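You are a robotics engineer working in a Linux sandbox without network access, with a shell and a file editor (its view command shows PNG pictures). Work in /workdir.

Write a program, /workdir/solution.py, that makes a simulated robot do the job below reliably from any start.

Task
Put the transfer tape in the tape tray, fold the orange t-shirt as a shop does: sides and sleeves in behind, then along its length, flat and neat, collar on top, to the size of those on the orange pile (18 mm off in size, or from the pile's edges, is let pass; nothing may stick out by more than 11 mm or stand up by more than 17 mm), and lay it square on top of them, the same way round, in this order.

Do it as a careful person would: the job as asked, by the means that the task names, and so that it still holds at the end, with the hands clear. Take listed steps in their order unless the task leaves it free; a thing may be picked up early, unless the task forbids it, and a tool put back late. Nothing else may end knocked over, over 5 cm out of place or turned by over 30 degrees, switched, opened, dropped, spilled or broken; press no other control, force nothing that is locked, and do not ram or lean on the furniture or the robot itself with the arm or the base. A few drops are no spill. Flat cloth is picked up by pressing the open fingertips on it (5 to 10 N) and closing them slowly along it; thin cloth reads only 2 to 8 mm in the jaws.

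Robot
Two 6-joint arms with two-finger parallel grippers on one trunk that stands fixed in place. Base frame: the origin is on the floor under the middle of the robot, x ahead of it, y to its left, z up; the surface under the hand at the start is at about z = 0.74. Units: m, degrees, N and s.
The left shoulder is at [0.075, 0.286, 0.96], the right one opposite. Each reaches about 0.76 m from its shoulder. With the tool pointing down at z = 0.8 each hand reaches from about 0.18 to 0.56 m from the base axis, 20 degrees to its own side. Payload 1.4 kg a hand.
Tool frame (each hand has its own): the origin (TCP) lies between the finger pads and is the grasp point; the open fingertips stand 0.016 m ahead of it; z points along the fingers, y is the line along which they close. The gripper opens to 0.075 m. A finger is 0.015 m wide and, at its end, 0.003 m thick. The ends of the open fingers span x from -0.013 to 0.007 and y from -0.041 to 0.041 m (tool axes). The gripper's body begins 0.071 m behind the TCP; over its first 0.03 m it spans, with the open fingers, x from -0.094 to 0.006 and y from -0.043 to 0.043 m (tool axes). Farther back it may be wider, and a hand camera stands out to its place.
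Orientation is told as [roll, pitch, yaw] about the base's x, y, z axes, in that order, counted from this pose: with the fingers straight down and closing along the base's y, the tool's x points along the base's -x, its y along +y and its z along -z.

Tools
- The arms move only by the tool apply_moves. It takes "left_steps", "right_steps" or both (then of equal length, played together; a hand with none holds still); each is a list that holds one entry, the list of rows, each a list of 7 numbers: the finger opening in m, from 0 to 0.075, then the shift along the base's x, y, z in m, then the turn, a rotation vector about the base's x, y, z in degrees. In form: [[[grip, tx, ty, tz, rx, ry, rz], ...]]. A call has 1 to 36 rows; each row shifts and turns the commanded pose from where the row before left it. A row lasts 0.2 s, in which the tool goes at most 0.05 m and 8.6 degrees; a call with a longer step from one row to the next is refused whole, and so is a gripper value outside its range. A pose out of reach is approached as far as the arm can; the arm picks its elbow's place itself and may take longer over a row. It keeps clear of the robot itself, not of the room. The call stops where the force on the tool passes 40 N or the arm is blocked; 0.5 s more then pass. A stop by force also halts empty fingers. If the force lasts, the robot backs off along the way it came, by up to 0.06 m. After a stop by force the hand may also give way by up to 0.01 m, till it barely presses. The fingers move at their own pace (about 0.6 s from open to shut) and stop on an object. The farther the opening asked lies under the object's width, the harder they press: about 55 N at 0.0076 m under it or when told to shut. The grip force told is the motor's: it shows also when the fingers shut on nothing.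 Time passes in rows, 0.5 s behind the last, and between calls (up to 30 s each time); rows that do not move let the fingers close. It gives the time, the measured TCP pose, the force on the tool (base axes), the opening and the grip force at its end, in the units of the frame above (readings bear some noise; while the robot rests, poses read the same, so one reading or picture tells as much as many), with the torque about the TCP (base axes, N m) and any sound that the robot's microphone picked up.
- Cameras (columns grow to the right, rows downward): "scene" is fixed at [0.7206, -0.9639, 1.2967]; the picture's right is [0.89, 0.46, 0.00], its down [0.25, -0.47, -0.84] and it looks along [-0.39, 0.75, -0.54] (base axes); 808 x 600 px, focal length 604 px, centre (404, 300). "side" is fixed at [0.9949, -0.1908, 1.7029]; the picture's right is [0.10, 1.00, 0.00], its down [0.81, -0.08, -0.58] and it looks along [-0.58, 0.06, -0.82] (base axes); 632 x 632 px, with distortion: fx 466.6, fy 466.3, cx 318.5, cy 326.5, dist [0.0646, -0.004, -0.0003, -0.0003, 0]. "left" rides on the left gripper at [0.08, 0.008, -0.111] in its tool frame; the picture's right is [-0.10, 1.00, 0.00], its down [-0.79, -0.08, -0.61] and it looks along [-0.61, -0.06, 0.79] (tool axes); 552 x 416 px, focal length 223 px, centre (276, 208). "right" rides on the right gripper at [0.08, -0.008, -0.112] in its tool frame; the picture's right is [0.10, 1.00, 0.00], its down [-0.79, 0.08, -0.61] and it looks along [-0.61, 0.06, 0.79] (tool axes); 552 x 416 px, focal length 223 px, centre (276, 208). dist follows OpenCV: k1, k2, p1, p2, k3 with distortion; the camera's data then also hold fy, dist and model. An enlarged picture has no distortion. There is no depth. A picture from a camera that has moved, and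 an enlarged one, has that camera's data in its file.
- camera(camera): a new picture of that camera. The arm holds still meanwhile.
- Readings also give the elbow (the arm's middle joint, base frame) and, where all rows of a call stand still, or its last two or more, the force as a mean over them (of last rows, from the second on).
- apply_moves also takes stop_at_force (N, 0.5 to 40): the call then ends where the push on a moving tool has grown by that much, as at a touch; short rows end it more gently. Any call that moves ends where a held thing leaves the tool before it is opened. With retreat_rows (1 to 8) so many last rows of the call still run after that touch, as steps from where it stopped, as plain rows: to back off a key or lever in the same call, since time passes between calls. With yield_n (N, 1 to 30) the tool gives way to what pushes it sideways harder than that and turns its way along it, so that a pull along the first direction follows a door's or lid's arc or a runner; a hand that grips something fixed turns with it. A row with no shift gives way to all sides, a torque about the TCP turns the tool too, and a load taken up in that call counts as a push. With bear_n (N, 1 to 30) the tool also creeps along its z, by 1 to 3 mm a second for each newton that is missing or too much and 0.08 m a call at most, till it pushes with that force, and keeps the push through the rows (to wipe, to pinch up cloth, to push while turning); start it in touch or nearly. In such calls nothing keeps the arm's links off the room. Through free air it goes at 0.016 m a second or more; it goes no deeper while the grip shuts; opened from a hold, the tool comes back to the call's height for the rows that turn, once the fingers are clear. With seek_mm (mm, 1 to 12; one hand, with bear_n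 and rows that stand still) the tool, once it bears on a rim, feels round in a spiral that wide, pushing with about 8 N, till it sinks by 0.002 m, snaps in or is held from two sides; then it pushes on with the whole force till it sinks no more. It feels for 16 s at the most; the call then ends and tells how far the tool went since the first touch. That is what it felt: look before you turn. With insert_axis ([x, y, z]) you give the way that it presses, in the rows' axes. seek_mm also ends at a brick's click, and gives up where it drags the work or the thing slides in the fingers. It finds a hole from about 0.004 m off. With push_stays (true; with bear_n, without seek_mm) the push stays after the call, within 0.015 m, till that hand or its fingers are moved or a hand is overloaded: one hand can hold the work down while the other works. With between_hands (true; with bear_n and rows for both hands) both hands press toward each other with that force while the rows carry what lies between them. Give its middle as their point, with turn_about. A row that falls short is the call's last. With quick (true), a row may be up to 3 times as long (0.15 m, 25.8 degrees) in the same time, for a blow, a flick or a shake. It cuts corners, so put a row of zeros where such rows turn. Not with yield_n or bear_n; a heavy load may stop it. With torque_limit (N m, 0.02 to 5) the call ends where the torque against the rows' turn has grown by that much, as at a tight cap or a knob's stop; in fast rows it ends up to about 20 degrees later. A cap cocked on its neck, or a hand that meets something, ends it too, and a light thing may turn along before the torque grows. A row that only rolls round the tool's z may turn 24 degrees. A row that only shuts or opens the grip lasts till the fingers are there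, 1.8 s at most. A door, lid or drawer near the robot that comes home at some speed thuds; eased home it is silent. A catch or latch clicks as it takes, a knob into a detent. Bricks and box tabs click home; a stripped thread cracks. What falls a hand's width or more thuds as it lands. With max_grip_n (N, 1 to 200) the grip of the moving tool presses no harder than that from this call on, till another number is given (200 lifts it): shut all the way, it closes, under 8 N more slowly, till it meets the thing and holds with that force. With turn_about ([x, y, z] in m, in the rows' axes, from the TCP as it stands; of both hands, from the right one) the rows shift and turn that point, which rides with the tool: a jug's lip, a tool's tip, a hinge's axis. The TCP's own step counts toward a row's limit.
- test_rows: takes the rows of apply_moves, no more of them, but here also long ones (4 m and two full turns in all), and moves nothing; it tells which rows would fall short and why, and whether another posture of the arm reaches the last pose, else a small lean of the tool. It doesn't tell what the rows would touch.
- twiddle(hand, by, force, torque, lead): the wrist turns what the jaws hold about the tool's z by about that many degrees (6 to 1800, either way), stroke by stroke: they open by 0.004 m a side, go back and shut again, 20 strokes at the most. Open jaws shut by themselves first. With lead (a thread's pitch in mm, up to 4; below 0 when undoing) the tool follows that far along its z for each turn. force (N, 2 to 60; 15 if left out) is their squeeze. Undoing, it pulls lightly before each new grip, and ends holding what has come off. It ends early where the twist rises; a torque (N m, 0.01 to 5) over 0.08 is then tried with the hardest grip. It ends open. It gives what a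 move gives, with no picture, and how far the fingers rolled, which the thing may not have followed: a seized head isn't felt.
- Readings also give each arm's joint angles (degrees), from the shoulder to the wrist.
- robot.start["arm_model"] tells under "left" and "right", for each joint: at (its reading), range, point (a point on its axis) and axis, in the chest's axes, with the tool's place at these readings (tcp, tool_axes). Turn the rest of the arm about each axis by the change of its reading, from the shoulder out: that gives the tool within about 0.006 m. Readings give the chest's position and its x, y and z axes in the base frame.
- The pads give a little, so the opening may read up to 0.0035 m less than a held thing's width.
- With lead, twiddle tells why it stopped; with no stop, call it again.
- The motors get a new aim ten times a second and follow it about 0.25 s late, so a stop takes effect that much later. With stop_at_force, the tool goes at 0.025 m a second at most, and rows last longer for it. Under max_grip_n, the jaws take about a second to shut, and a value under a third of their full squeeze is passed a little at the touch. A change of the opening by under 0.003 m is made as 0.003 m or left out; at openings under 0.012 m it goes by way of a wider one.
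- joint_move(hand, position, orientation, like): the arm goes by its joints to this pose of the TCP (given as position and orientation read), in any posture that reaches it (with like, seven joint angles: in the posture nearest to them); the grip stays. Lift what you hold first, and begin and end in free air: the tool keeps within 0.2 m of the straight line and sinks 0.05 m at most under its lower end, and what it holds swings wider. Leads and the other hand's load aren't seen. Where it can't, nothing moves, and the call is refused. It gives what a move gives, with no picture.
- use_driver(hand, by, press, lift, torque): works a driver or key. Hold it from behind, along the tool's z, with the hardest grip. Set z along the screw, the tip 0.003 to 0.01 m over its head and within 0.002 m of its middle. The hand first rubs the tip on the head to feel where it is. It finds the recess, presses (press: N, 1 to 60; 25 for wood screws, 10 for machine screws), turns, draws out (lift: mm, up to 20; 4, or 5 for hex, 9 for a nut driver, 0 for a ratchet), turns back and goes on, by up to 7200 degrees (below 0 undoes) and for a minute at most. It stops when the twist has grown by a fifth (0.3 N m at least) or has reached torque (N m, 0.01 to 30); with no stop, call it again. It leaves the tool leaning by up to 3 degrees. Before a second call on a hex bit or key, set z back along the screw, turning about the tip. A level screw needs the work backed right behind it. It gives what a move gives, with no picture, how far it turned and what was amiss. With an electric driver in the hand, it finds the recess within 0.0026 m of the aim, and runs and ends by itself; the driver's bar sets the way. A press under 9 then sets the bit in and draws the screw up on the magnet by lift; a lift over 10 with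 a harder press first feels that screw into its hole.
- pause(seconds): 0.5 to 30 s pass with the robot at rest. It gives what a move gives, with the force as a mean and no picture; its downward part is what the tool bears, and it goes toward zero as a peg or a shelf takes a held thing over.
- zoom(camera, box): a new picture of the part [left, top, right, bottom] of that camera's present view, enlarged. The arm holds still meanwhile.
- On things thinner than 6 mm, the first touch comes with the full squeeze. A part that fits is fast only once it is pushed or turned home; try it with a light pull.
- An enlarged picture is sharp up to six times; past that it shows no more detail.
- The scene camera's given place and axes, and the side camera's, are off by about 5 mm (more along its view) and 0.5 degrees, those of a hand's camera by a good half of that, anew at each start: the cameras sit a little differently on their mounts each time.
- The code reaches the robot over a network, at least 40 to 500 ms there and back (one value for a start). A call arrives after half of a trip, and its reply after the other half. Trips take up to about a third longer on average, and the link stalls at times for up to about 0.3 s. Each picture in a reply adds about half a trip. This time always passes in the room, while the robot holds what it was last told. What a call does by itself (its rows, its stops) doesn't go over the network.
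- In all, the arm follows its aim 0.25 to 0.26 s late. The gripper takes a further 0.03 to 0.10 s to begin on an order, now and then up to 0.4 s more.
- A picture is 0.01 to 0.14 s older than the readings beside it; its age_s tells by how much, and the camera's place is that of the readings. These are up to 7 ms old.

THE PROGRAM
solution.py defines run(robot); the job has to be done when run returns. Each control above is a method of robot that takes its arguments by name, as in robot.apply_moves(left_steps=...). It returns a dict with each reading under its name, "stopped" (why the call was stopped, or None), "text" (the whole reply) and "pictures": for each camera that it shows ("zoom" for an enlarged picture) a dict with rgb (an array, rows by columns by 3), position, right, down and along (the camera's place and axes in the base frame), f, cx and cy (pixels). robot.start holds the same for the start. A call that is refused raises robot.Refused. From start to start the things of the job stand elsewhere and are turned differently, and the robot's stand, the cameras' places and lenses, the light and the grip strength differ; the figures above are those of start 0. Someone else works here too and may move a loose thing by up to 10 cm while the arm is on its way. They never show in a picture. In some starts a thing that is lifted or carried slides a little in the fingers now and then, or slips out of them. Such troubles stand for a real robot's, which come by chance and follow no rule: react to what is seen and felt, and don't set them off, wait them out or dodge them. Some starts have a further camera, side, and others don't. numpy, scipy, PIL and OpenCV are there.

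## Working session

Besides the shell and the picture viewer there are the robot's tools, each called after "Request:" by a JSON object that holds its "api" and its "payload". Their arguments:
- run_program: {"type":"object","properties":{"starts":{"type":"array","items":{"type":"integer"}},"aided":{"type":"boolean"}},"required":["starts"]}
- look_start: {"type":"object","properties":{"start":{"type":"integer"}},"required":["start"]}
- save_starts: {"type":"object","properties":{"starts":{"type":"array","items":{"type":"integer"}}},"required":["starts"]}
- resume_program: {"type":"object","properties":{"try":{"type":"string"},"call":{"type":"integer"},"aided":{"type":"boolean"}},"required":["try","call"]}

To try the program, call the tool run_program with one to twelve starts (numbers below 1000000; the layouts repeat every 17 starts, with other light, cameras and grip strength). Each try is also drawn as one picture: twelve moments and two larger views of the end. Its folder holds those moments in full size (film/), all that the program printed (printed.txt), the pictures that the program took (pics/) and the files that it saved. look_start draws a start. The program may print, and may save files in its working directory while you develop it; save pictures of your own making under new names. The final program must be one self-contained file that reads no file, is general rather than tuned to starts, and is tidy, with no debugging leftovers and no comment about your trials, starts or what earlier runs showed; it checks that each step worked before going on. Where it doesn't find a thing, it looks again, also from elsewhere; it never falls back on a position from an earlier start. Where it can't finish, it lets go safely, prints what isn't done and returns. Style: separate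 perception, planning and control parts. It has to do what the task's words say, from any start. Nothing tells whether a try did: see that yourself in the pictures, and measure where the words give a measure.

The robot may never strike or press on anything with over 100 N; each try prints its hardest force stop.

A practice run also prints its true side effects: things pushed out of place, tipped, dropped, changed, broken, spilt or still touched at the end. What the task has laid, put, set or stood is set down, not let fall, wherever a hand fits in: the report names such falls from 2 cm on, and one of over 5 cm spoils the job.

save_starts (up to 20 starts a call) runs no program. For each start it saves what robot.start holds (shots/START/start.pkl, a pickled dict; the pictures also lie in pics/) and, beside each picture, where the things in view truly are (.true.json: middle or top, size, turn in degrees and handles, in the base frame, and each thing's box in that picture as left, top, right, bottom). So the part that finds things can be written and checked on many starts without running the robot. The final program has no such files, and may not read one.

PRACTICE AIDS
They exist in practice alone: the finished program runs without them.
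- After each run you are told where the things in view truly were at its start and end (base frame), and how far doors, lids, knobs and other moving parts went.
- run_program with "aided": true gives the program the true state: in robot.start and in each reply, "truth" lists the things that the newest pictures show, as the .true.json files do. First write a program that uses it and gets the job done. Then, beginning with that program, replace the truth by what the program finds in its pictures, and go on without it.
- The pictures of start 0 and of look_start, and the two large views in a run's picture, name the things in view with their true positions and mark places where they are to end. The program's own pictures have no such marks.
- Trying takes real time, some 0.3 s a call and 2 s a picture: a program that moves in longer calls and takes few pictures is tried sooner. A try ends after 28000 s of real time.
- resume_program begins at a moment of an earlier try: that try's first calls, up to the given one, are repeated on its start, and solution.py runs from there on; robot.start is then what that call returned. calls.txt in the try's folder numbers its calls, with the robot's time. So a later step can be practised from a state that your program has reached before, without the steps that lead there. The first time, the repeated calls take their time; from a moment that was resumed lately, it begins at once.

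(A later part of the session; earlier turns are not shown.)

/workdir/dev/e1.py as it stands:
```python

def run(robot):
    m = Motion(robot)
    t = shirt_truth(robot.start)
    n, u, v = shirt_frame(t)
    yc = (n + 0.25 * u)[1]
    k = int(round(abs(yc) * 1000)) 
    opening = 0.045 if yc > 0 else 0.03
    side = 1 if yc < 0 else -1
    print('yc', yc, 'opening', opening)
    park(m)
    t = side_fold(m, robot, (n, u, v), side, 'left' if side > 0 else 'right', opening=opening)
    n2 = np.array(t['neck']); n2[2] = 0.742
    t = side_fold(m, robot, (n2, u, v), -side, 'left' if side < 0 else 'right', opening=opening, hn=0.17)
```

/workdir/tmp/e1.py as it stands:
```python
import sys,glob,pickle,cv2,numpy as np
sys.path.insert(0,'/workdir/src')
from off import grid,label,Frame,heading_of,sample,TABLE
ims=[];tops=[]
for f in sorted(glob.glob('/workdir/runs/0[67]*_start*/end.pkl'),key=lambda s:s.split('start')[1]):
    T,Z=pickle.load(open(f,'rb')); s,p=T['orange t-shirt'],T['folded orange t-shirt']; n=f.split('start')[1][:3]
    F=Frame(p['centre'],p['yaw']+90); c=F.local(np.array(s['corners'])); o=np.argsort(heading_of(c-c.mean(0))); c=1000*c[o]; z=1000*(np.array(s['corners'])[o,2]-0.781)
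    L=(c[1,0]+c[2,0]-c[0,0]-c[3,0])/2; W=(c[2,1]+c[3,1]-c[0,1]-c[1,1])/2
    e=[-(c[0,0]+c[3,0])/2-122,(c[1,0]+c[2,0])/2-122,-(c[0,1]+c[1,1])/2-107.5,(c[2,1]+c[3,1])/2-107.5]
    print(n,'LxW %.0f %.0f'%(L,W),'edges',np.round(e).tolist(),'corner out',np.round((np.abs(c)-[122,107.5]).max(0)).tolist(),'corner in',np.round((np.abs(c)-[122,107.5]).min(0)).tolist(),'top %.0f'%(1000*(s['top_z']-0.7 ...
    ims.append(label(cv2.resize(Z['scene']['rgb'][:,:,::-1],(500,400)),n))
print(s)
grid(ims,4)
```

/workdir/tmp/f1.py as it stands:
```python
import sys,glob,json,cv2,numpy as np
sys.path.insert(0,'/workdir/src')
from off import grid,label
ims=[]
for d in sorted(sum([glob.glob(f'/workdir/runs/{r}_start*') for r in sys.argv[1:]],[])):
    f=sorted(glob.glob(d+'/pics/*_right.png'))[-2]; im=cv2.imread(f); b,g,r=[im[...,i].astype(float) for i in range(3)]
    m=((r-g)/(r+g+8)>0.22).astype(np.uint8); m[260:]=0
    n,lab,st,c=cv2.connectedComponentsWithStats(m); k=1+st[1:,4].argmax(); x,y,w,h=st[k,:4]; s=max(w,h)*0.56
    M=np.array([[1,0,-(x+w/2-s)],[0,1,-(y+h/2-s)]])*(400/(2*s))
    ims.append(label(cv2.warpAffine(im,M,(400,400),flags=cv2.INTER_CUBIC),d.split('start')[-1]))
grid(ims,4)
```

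Request:
{"api": "run_program", "payload": {"starts": [478,479,480,481,482]}}

```text
start 478: the program ran to its end; ended at 494 s after 329 calls; force stops 0; side effects: none; picture: runs/082_start478/film.png
truly, at the start (base frame, m): transfer tape middle [0.535, -0.489, 0.75], turned 7.0 degrees; tape tray top [0.5, 0.3, 0.744], turned -90.0 degrees; orange t-shirt middle [0.409, -0.115, 0.742], its own corners (two of the hem, then the upper outer ends) [[0.66, -0.309, 0.742], [0.677, 0.056, 0.743], [0.295, 0.165, 0.743], [0.27, -0.383, 0.743]], the middle of its top edge [0.185, -0.104, 0.742], 100% lying open; folded orange t-shirt middle [0.33, -0.535, 0.771], turned -100.0 degrees; tape tray middle [0.5, 0.3, 0.754], turned -90.0 degrees; folded orange t-shirt middle [0.327, -0.55, 0.75], turned -102.0 degrees
truly, at the end (base frame, m): transfer tape middle [0.495, 0.299, 0.754], turned 109.0 degrees; tape tray top [0.5, 0.3, 0.744], turned -90.0 degrees; orange t-shirt middle [0.309, -0.535, 0.792], its own corners (two of the hem, then the upper outer ends) [[0.438, -0.542, 0.79], [0.426, -0.595, 0.797], [0.296, -0.502, 0.789], [0.314, -0.586, 0.796]], the middle of its top edge [0.419, -0.561, 0.787], 28% lying open; folded orange t-shirt middle [0.33, -0.535, 0.771], turned -100.0 degrees; tape tray middle [0.5, 0.3, 0.754], turned -90.0 degrees; folded orange t-shirt middle [0.327, -0.55, 0.75], turned -102.0 degrees
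truly, parts that move: blue mailer tuck flap turns from 90 (shut) to 0 (open) degrees: -0 at the start, -0 to -0 on the way, -0 at the end
Done: find the things.
Done: put the tape in its tray.
Done: fold the first side in.
Done: fold the second side in.
Done: fold the shirt along its length.
Done: lay it on the pile.
Done: pat it flat and square it on the pile.

start 479: the program ran to its end; ended at 535 s after 322 calls; force stops 0; side effects: none; picture: runs/082_start479/film.png
truly, at the start (base frame, m): transfer tape middle [0.529, -0.421, 0.75], turned -23.0 degrees; tape tray top [0.5, 0.45, 0.744], turned -90.0 degrees; orange t-shirt middle [0.429, 0.049, 0.742], its own corners (two of the hem, then the upper outer ends) [[0.678, -0.147, 0.742], [0.698, 0.217, 0.743], [0.318, 0.331, 0.743], [0.287, -0.217, 0.743]], the middle of its top edge [0.205, 0.062, 0.742], 100% lying open; folded orange t-shirt middle [0.318, -0.399, 0.771], turned -82.0 degrees; folded orange t-shirt middle [0.32, -0.402, 0.75], turned -85.0 degrees; tape tray middle [0.5, 0.45, 0.754], turned -90.0 degrees
truly, at the end (base frame, m): transfer tape middle [0.497, 0.451, 0.754], turned 89.0 degrees; orange t-shirt middle [0.305, -0.399, 0.792], its own corners (two of the hem, then the upper outer ends) [[0.434, -0.357, 0.797], [0.435, -0.412, 0.792], [0.296, -0.375, 0.789], [0.295, -0.44, 0.796]], the middle of its top edge [0.414, -0.388, 0.787], 28% lying open; folded orange t-shirt middle [0.318, -0.4, 0.771], turned -82.0 degrees; folded orange t-shirt middle [0.32, -0.402, 0.75], turned -85.0 degrees; tape tray middle [0.5, 0.45, 0.754], turned -90.0 degrees
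truly, parts that move: blue mailer tuck flap turns from 90 (shut) to 0 (open) degrees: -0 at the start, -0 to -0 on the way, -0 at the end
Done: find the things.
Done: put the tape in its tray.
Done: fold the first side in.
Done: fold the second side in.
Done: fold the shirt along its length.
Done: lay it on the pile.
Done: pat it flat and square it on the pile.

start 480: the program ran to its end; ended at 536 s after 338 calls; force stops 0; side effects: none; picture: runs/082_start480/film.png
truly, at the start (base frame, m): transfer tape middle [0.505, -0.285, 0.75], turned -176.0 degrees; tape tray top [0.55, 0.35, 0.744], turned -90.0 degrees; orange t-shirt middle [0.415, -0.042, 0.742], its own corners (two of the hem, then the upper outer ends) [[0.678, -0.219, 0.742], [0.671, 0.145, 0.743], [0.283, 0.229, 0.743], [0.294, -0.319, 0.743]], the middle of its top edge [0.191, -0.047, 0.742], 100% lying open
truly, at the end (base frame, m): transfer tape middle [0.548, 0.349, 0.754], turned -95.0 degrees; tape tray top [0.55, 0.35, 0.744], turned -90.0 degrees; orange t-shirt middle [0.339, -0.535, 0.792], its own corners (two of the hem, then the upper outer ends) [[0.472, -0.502, 0.797], [0.477, -0.561, 0.794], [0.316, -0.549, 0.786], [0.351, -0.578, 0.795]], the middle of its top edge [0.446, -0.544, 0.795], 29% lying open; folded orange t-shirt middle [0.359, -0.536, 0.771], turned -88.0 degrees; folded orange t-shirt middle [0.357, -0.544, 0.75], turned -91.0 degrees; tape tray middle [0.55, 0.35, 0.754], turned -90.0 degrees
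Done: find the things.
Done: put the tape in its tray.
Done: fold the first side in.
Done: fold the second side in.
Done: fold the shirt along its length.
Done: lay it on the pile.
Done: pat it flat and square it on the pile.

start 481: the program ran to its end; ended at 569 s after 417 calls; force stops 0; side effects: none; picture: runs/082_start481/film.png
truly, at the start (base frame, m): transfer tape middle [0.646, -0.336, 0.75], turned 9.0 degrees; tape tray top [0.5, 0.45, 0.744], turned -90.0 degrees; orange t-shirt middle [0.438, 0.077, 0.742], its own corners (two of the hem, then the upper outer ends) [[0.689, -0.117, 0.742], [0.706, 0.247, 0.743], [0.324, 0.357, 0.743], [0.298, -0.191, 0.743]], the middle of its top edge [0.214, 0.088, 0.742], 100% lying open; folded orange t-shirt middle [0.312, -0.408, 0.771], turned -77.0 degrees; folded orange t-shirt middle [0.315, -0.409, 0.75], turned -80.0 degrees; tape tray middle [0.5, 0.45, 0.754], turned -90.0 degrees
truly, at the end (base frame, m): transfer tape middle [0.498, 0.45, 0.754], turned 99.0 degrees; tape tray top [0.5, 0.45, 0.744], turned -90.0 degrees; orange t-shirt middle [0.299, -0.412, 0.792], its own corners (two of the hem, then the upper outer ends) [[0.417, -0.362, 0.799], [0.427, -0.418, 0.792], [0.297, -0.37, 0.795], [0.329, -0.461, 0.795]], the middle of its top edge [0.406, -0.38, 0.79], 27% lying open; folded orange t-shirt middle [0.312, -0.408, 0.771], turned -77.0 degrees; folded orange t-shirt middle [0.315, -0.409, 0.75], turned -80.0 degrees; tape tray middle [0.5, 0.45, 0.754], turned -90.0 degrees
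Done: find the things.
The tape is not in the hand.
Done: put the tape in its tray.
Done: fold the first side in.
Done: fold the second side in.
Done: fold the shirt along its length.
Done: lay it on the pile.
Done: pat it flat and square it on the pile.

start 482: the program ran to its end; ended at 467 s after 336 calls; force stops 0; side effects: none; picture: runs/082_start482/film.png
truly, at the start (base frame, m): transfer tape middle [0.664, -0.461, 0.75], turned -137.0 degrees; tape tray top [0.55, 0.3, 0.744], turned -90.0 degrees; orange t-shirt middle [0.412, -0.116, 0.742], its own corners (two of the hem, then the upper outer ends) [[0.684, -0.28, 0.742], [0.658, 0.084, 0.743], [0.266, 0.149, 0.742], [0.305, -0.398, 0.743]], the middle of its top edge [0.188, -0.131, 0.742], 100% lying open; folded orange t-shirt middle [0.391, -0.541, 0.771], turned -69.0 degrees; folded orange t-shirt middle [0.394, -0.545, 0.75], turned -72.0 degrees; tape tray middle [0.55, 0.3, 0.754], turned -90.0 degrees
truly, at the end (base frame, m): transfer tape middle [0.546, 0.301, 0.754], turned -40.0 degrees; tape tray top [0.55, 0.3, 0.744], turned -90.0 degrees; orange t-shirt middle [0.365, -0.546, 0.792], its own corners (two of the hem, then the upper outer ends) [[0.479, -0.471, 0.798], [0.504, -0.529, 0.793], [0.338, -0.552, 0.787], [0.368, -0.586, 0.794]], the middle of its top edge [0.463, -0.503, 0.788], 29% lying open; folded orange t-shirt middle [0.391, -0.541, 0.771], turned -69.0 degrees; folded orange t-shirt middle [0.394, -0.545, 0.75], turned -72.0 degrees; tape tray middle [0.55, 0.3, 0.754], turned -90.0 degrees
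Done: find the things.
Done: put the tape in its tray.
Done: fold the first side in.
Done: fold the second side in.
Done: fold the shirt along its length.
Done: lay it on the pile.
Done: pat it flat and square it on the pile.
```

```bash
cd /workdir; python3 tmp/f1.py 082; for d in runs/082_start*; do echo "${d##*start} $(tail -1 $d/calls.txt | cut -c1-60)"; done
```

```text
478 329 494.3 s apply_moves
479 322 534.8 s apply_moves
480 338 535.8 s apply_moves
481 417 568.6 s apply_moves
482 336 467.0 s apply_moves
```

View /workdir/tmp/m.png

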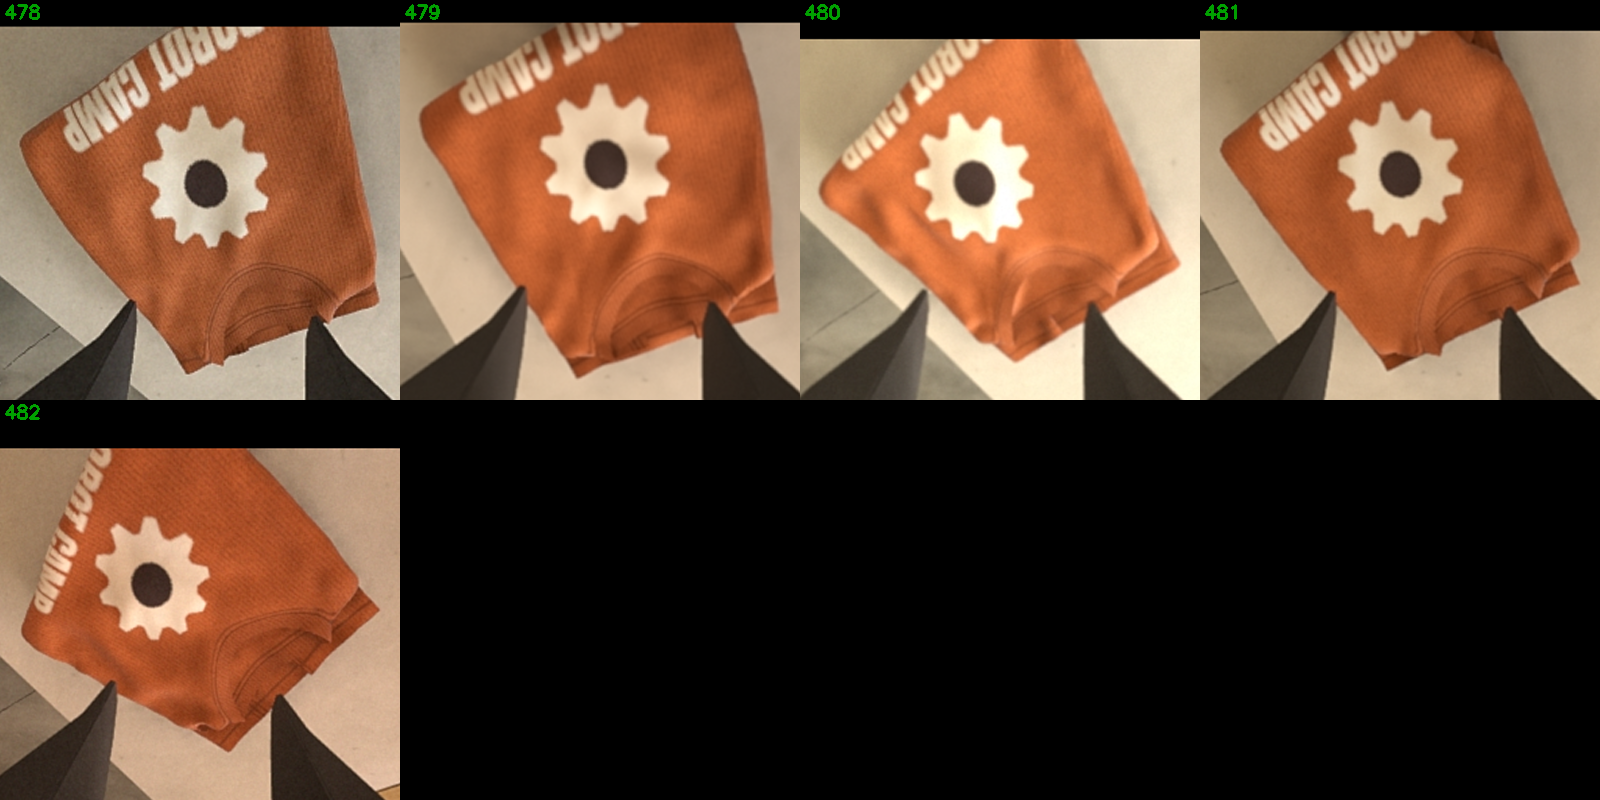

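```bash
cd /workdir; cp tmp/probe.py solution.py
```

```text
(no output)
```

Request:
{"api": "resume_program", "payload": {"try": "082_start481", "call": 417, "aided": true}}

```text
start 481: the program ran to its end; ended at 569 s after 4 calls; force stops 0; side effects: none; picture: runs/083_start481/film.png
truly, at the start (base frame, m): transfer tape middle [0.646, -0.336, 0.75], turned 9.0 degrees; tape tray top [0.5, 0.45, 0.744], turned -90.0 degrees; orange t-shirt middle [0.438, 0.077, 0.742], its own corners (two of the hem, then the upper outer ends) [[0.689, -0.117, 0.742], [0.706, 0.247, 0.743], [0.324, 0.357, 0.743], [0.298, -0.191, 0.743]], the middle of its top edge [0.214, 0.088, 0.742], 100% lying open; folded orange t-shirt middle [0.312, -0.408, 0.771], turned -77.0 degrees; folded orange t-shirt middle [0.315, -0.409, 0.75], turned -80.0 degrees; tape tray middle [0.5, 0.45, 0.754], turned -90.0 degrees
truly, at the end (base frame, m): transfer tape middle [0.498, 0.45, 0.754], turned 99.0 degrees; tape tray top [0.5, 0.45, 0.744], turned -90.0 degrees; orange t-shirt middle [0.299, -0.412, 0.792], its own corners (two of the hem, then the upper outer ends) [[0.417, -0.362, 0.799], [0.427, -0.418, 0.792], [0.297, -0.37, 0.795], [0.329, -0.461, 0.795]], the middle of its top edge [0.406, -0.38, 0.79], 27% lying open; folded orange t-shirt middle [0.312, -0.408, 0.771], turned -77.0 degrees; folded orange t-shirt middle [0.315, -0.409, 0.75], turned -80.0 degrees; tape tray middle [0.5, 0.45, 0.754], turned -90.0 degrees
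corners [[-122, -97], [108, -103], [117, 96], [-108, 99]] top 0.816 size None pile [0.215, 0.244, 0.021]
```

Request:
{"api": "resume_program", "payload": {"try": "082_start480", "call": 338, "aided": true}}

```text
start 480: the program ran to its end; ended at 538 s after 4 calls; force stops 0; side effects: none; picture: runs/084_start480/film.png
truly, at the start (base frame, m): transfer tape middle [0.505, -0.285, 0.75], turned -176.0 degrees; tape tray top [0.55, 0.35, 0.744], turned -90.0 degrees; orange t-shirt middle [0.415, -0.042, 0.742], its own corners (two of the hem, then the upper outer ends) [[0.678, -0.219, 0.742], [0.671, 0.145, 0.743], [0.283, 0.229, 0.743], [0.294, -0.319, 0.743]], the middle of its top edge [0.191, -0.047, 0.742], 100% lying open
truly, at the end (base frame, m): transfer tape middle [0.548, 0.349, 0.754], turned -95.0 degrees; tape tray top [0.55, 0.35, 0.744], turned -90.0 degrees; orange t-shirt middle [0.339, -0.535, 0.792], its own corners (two of the hem, then the upper outer ends) [[0.472, -0.502, 0.797], [0.477, -0.561, 0.794], [0.316, -0.549, 0.786], [0.351, -0.578, 0.795]], the middle of its top edge [0.446, -0.544, 0.795], 29% lying open; folded orange t-shirt middle [0.359, -0.536, 0.771], turned -88.0 degrees; folded orange t-shirt middle [0.357, -0.544, 0.75], turned -91.0 degrees; tape tray middle [0.55, 0.35, 0.754], turned -90.0 degrees
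corners [[-121, -106], [125, -88], [114, 113], [-122, 96]] top 0.811 size None pile [0.215, 0.244, 0.021]
```

```bash
cd /workdir; cp tmp/final_080.py solution.py; sed -i 's#0\[67\]\*_start#08*_start#; s#^print(s)$##; s#grid(ims,4)#grid(ims,3)#; s#(500,400)#(650,520)#' tmp/e1.py; python3 tmp/e1.py
```

```text
469 LxW 233 199 edges [-1.0, -10.0, -16.0, 0.0] corner out [2.0, 3.0] corner in [-10.0, -23.0] top 36 cz [7.0, 5.0, 1.0, 9.0] ['scene', 'side']
480 LxW 241 202 edges [-1.0, -2.0, -10.0, -3.0] corner out [3.0, 6.0] corner in [-8.0, -19.0] top 30 cz [12.0, 3.0, 1.0, 17.0] ['scene', 'side']
481 LxW 227 197 edges [-7.0, -10.0, -8.0, -10.0] corner out [-0.0, -5.0] corner in [-14.0, -11.0] top 35 cz [15.0, 5.0, 12.0, 9.0] ['scene', 'side']
```

View /workdir/tmp/m.png

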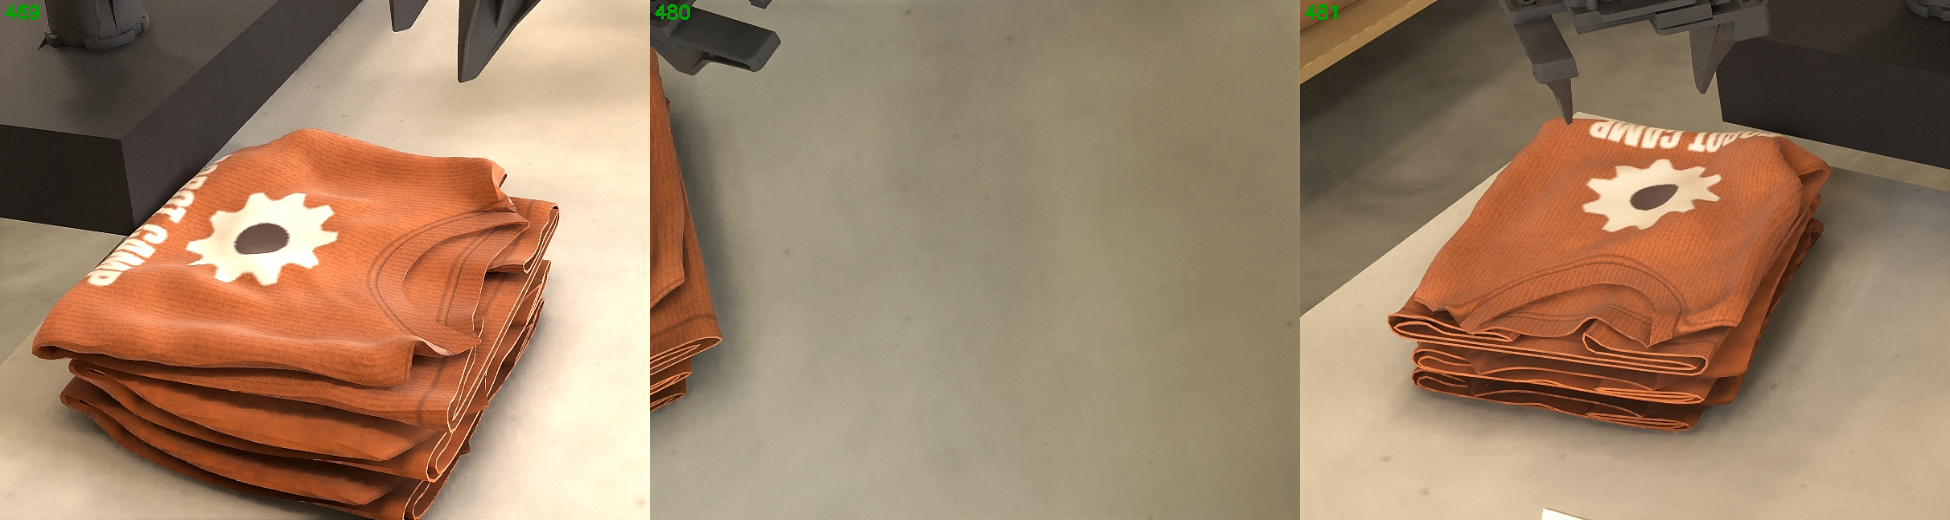

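```bash
cd /workdir; cp tmp/probe.py solution.py
```

```text
(no output)
```

Request:
{"api": "resume_program", "payload": {"try": "080_start466", "call": 465, "aided": true}}

```text
start 466: the program ran to its end; ended at 688 s after 4 calls; force stops 0; side effects: none; picture: runs/085_start466/film.png
truly, at the start (base frame, m): transfer tape middle [0.439, -0.358, 0.75], turned -157.0 degrees; tape tray top [0.5, 0.3, 0.744], turned -90.0 degrees; orange t-shirt middle [0.418, -0.103, 0.742], its own corners (two of the hem, then the upper outer ends) [[0.674, -0.29, 0.742], [0.681, 0.074, 0.743], [0.297, 0.174, 0.743], [0.286, -0.375, 0.743]], the middle of its top edge [0.194, -0.099, 0.742], 100% lying open; folded orange t-shirt middle [0.32, -0.545, 0.771], turned -82.0 degrees; folded orange t-shirt middle [0.322, -0.548, 0.75], turned -85.0 degrees; tape tray middle [0.5, 0.3, 0.754], turned -90.0 degrees
truly, at the end (base frame, m): transfer tape middle [0.491, 0.296, 0.754], turned -79.0 degrees; tape tray top [0.5, 0.3, 0.744], turned -90.0 degrees; orange t-shirt middle [0.293, -0.551, 0.791], its own corners (two of the hem, then the upper outer ends) [[0.42, -0.507, 0.797], [0.438, -0.584, 0.794], [0.262, -0.528, 0.786], [0.284, -0.586, 0.793]], the middle of its top edge [0.401, -0.55, 0.787], 29% lying open; folded orange t-shirt middle [0.32, -0.545, 0.771], turned -82.0 degrees; tape tray middle [0.5, 0.3, 0.754], turned -90.0 degrees; folded orange t-shirt middle [0.322, -0.548, 0.75], turned -85.0 degrees
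truly, parts that move: blue mailer tuck flap turns from 90 (shut) to 0 (open) degrees: -0 at the start, -0 to -0 on the way, -0 at the end
corners [[-131, -95], [107, -108], [112, 99], [-125, 101]] top 0.81 size None pile [0.215, 0.244, 0.021]
```

```bash
cd /workdir; cp tmp/final_080.py solution.py; python3 tmp/e1.py; md5sum solution.py runs/082_start482/solution.py runs/080_start466/solution.py; tail -25 solution.py; grep -c "not in the hand" runs/08[02]_*/printed.txt | grep -v ":0"; grep -c "try failed\|tug failed" runs/08[02]_*/printed.txt | grep -v ":0"
```

```text
466 LxW 238 202 edges [6.0, -13.0, -6.0, -7.0] corner out [9.0, 0.0] corner in [-15.0, -13.0] top 29 cz [18.0, 12.0, 2.0, 20.0] ['scene', 'side']
469 LxW 233 199 edges [-1.0, -10.0, -16.0, 0.0] corner out [2.0, 3.0] corner in [-10.0, -23.0] top 36 cz [7.0, 5.0, 1.0, 9.0] ['scene', 'side']
480 LxW 241 202 edges [-1.0, -2.0, -10.0, -3.0] corner out [3.0, 6.0] corner in [-8.0, -19.0] top 30 cz [12.0, 3.0, 1.0, 17.0] ['scene', 'side']
481 LxW 227 197 edges [-7.0, -10.0, -8.0, -10.0] corner out [-0.0, -5.0] corner in [-14.0, -11.0] top 35 cz [15.0, 5.0, 12.0, 9.0] ['scene', 'side']
68e3e1b2ded8fb023b505ed7fd4f59e9  solution.py
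68e3e1b2ded8fb023b505ed7fd4f59e9  runs/082_start482/solution.py
68e3e1b2ded8fb023b505ed7fd4f59e9  runs/080_start466/solution.py
        if deviation > 0.018:
            raise Trouble(f'the shirt lies {1000 * deviation:.0f} mm off the pile')


def run(robot):
    job = Job(robot)
    steps = {'find the things': job.survey,
             'put the tape in its tray': job.put_tape_away,
             'fold the first side in': job.fold_first_side,
             'fold the second side in': job.fold_second_side,
             'fold the shirt along its length': job.fold_in_half,
             'lay it on the pile': job.lay_on_pile,
             'pat it flat and square it on the pile': job.square_on_pile}
    try:
        for name, step in list(steps.items()):
            step()
            print(f'Done: {name}.')
            del steps[name]
    except Exception as trouble:  # Whatever it is, the hands still have to let go.
        print(f'Stopped: {trouble}. Not done: {"; ".join(steps)}.')
    try:
        job.hands.let_go()
        job.hands.rest(HANDS)
    except robot.Refused as refusal:
        print(f'The hands could not be moved clear: {refusal}')
runs/080_start468/printed.txt:1
runs/080_start475/printed.txt:1
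runs/080_start476/printed.txt:1
runs/082_start481/printed.txt:1
runs/080_start467/printed.txt:1
runs/080_start469/printed.txt:1
```

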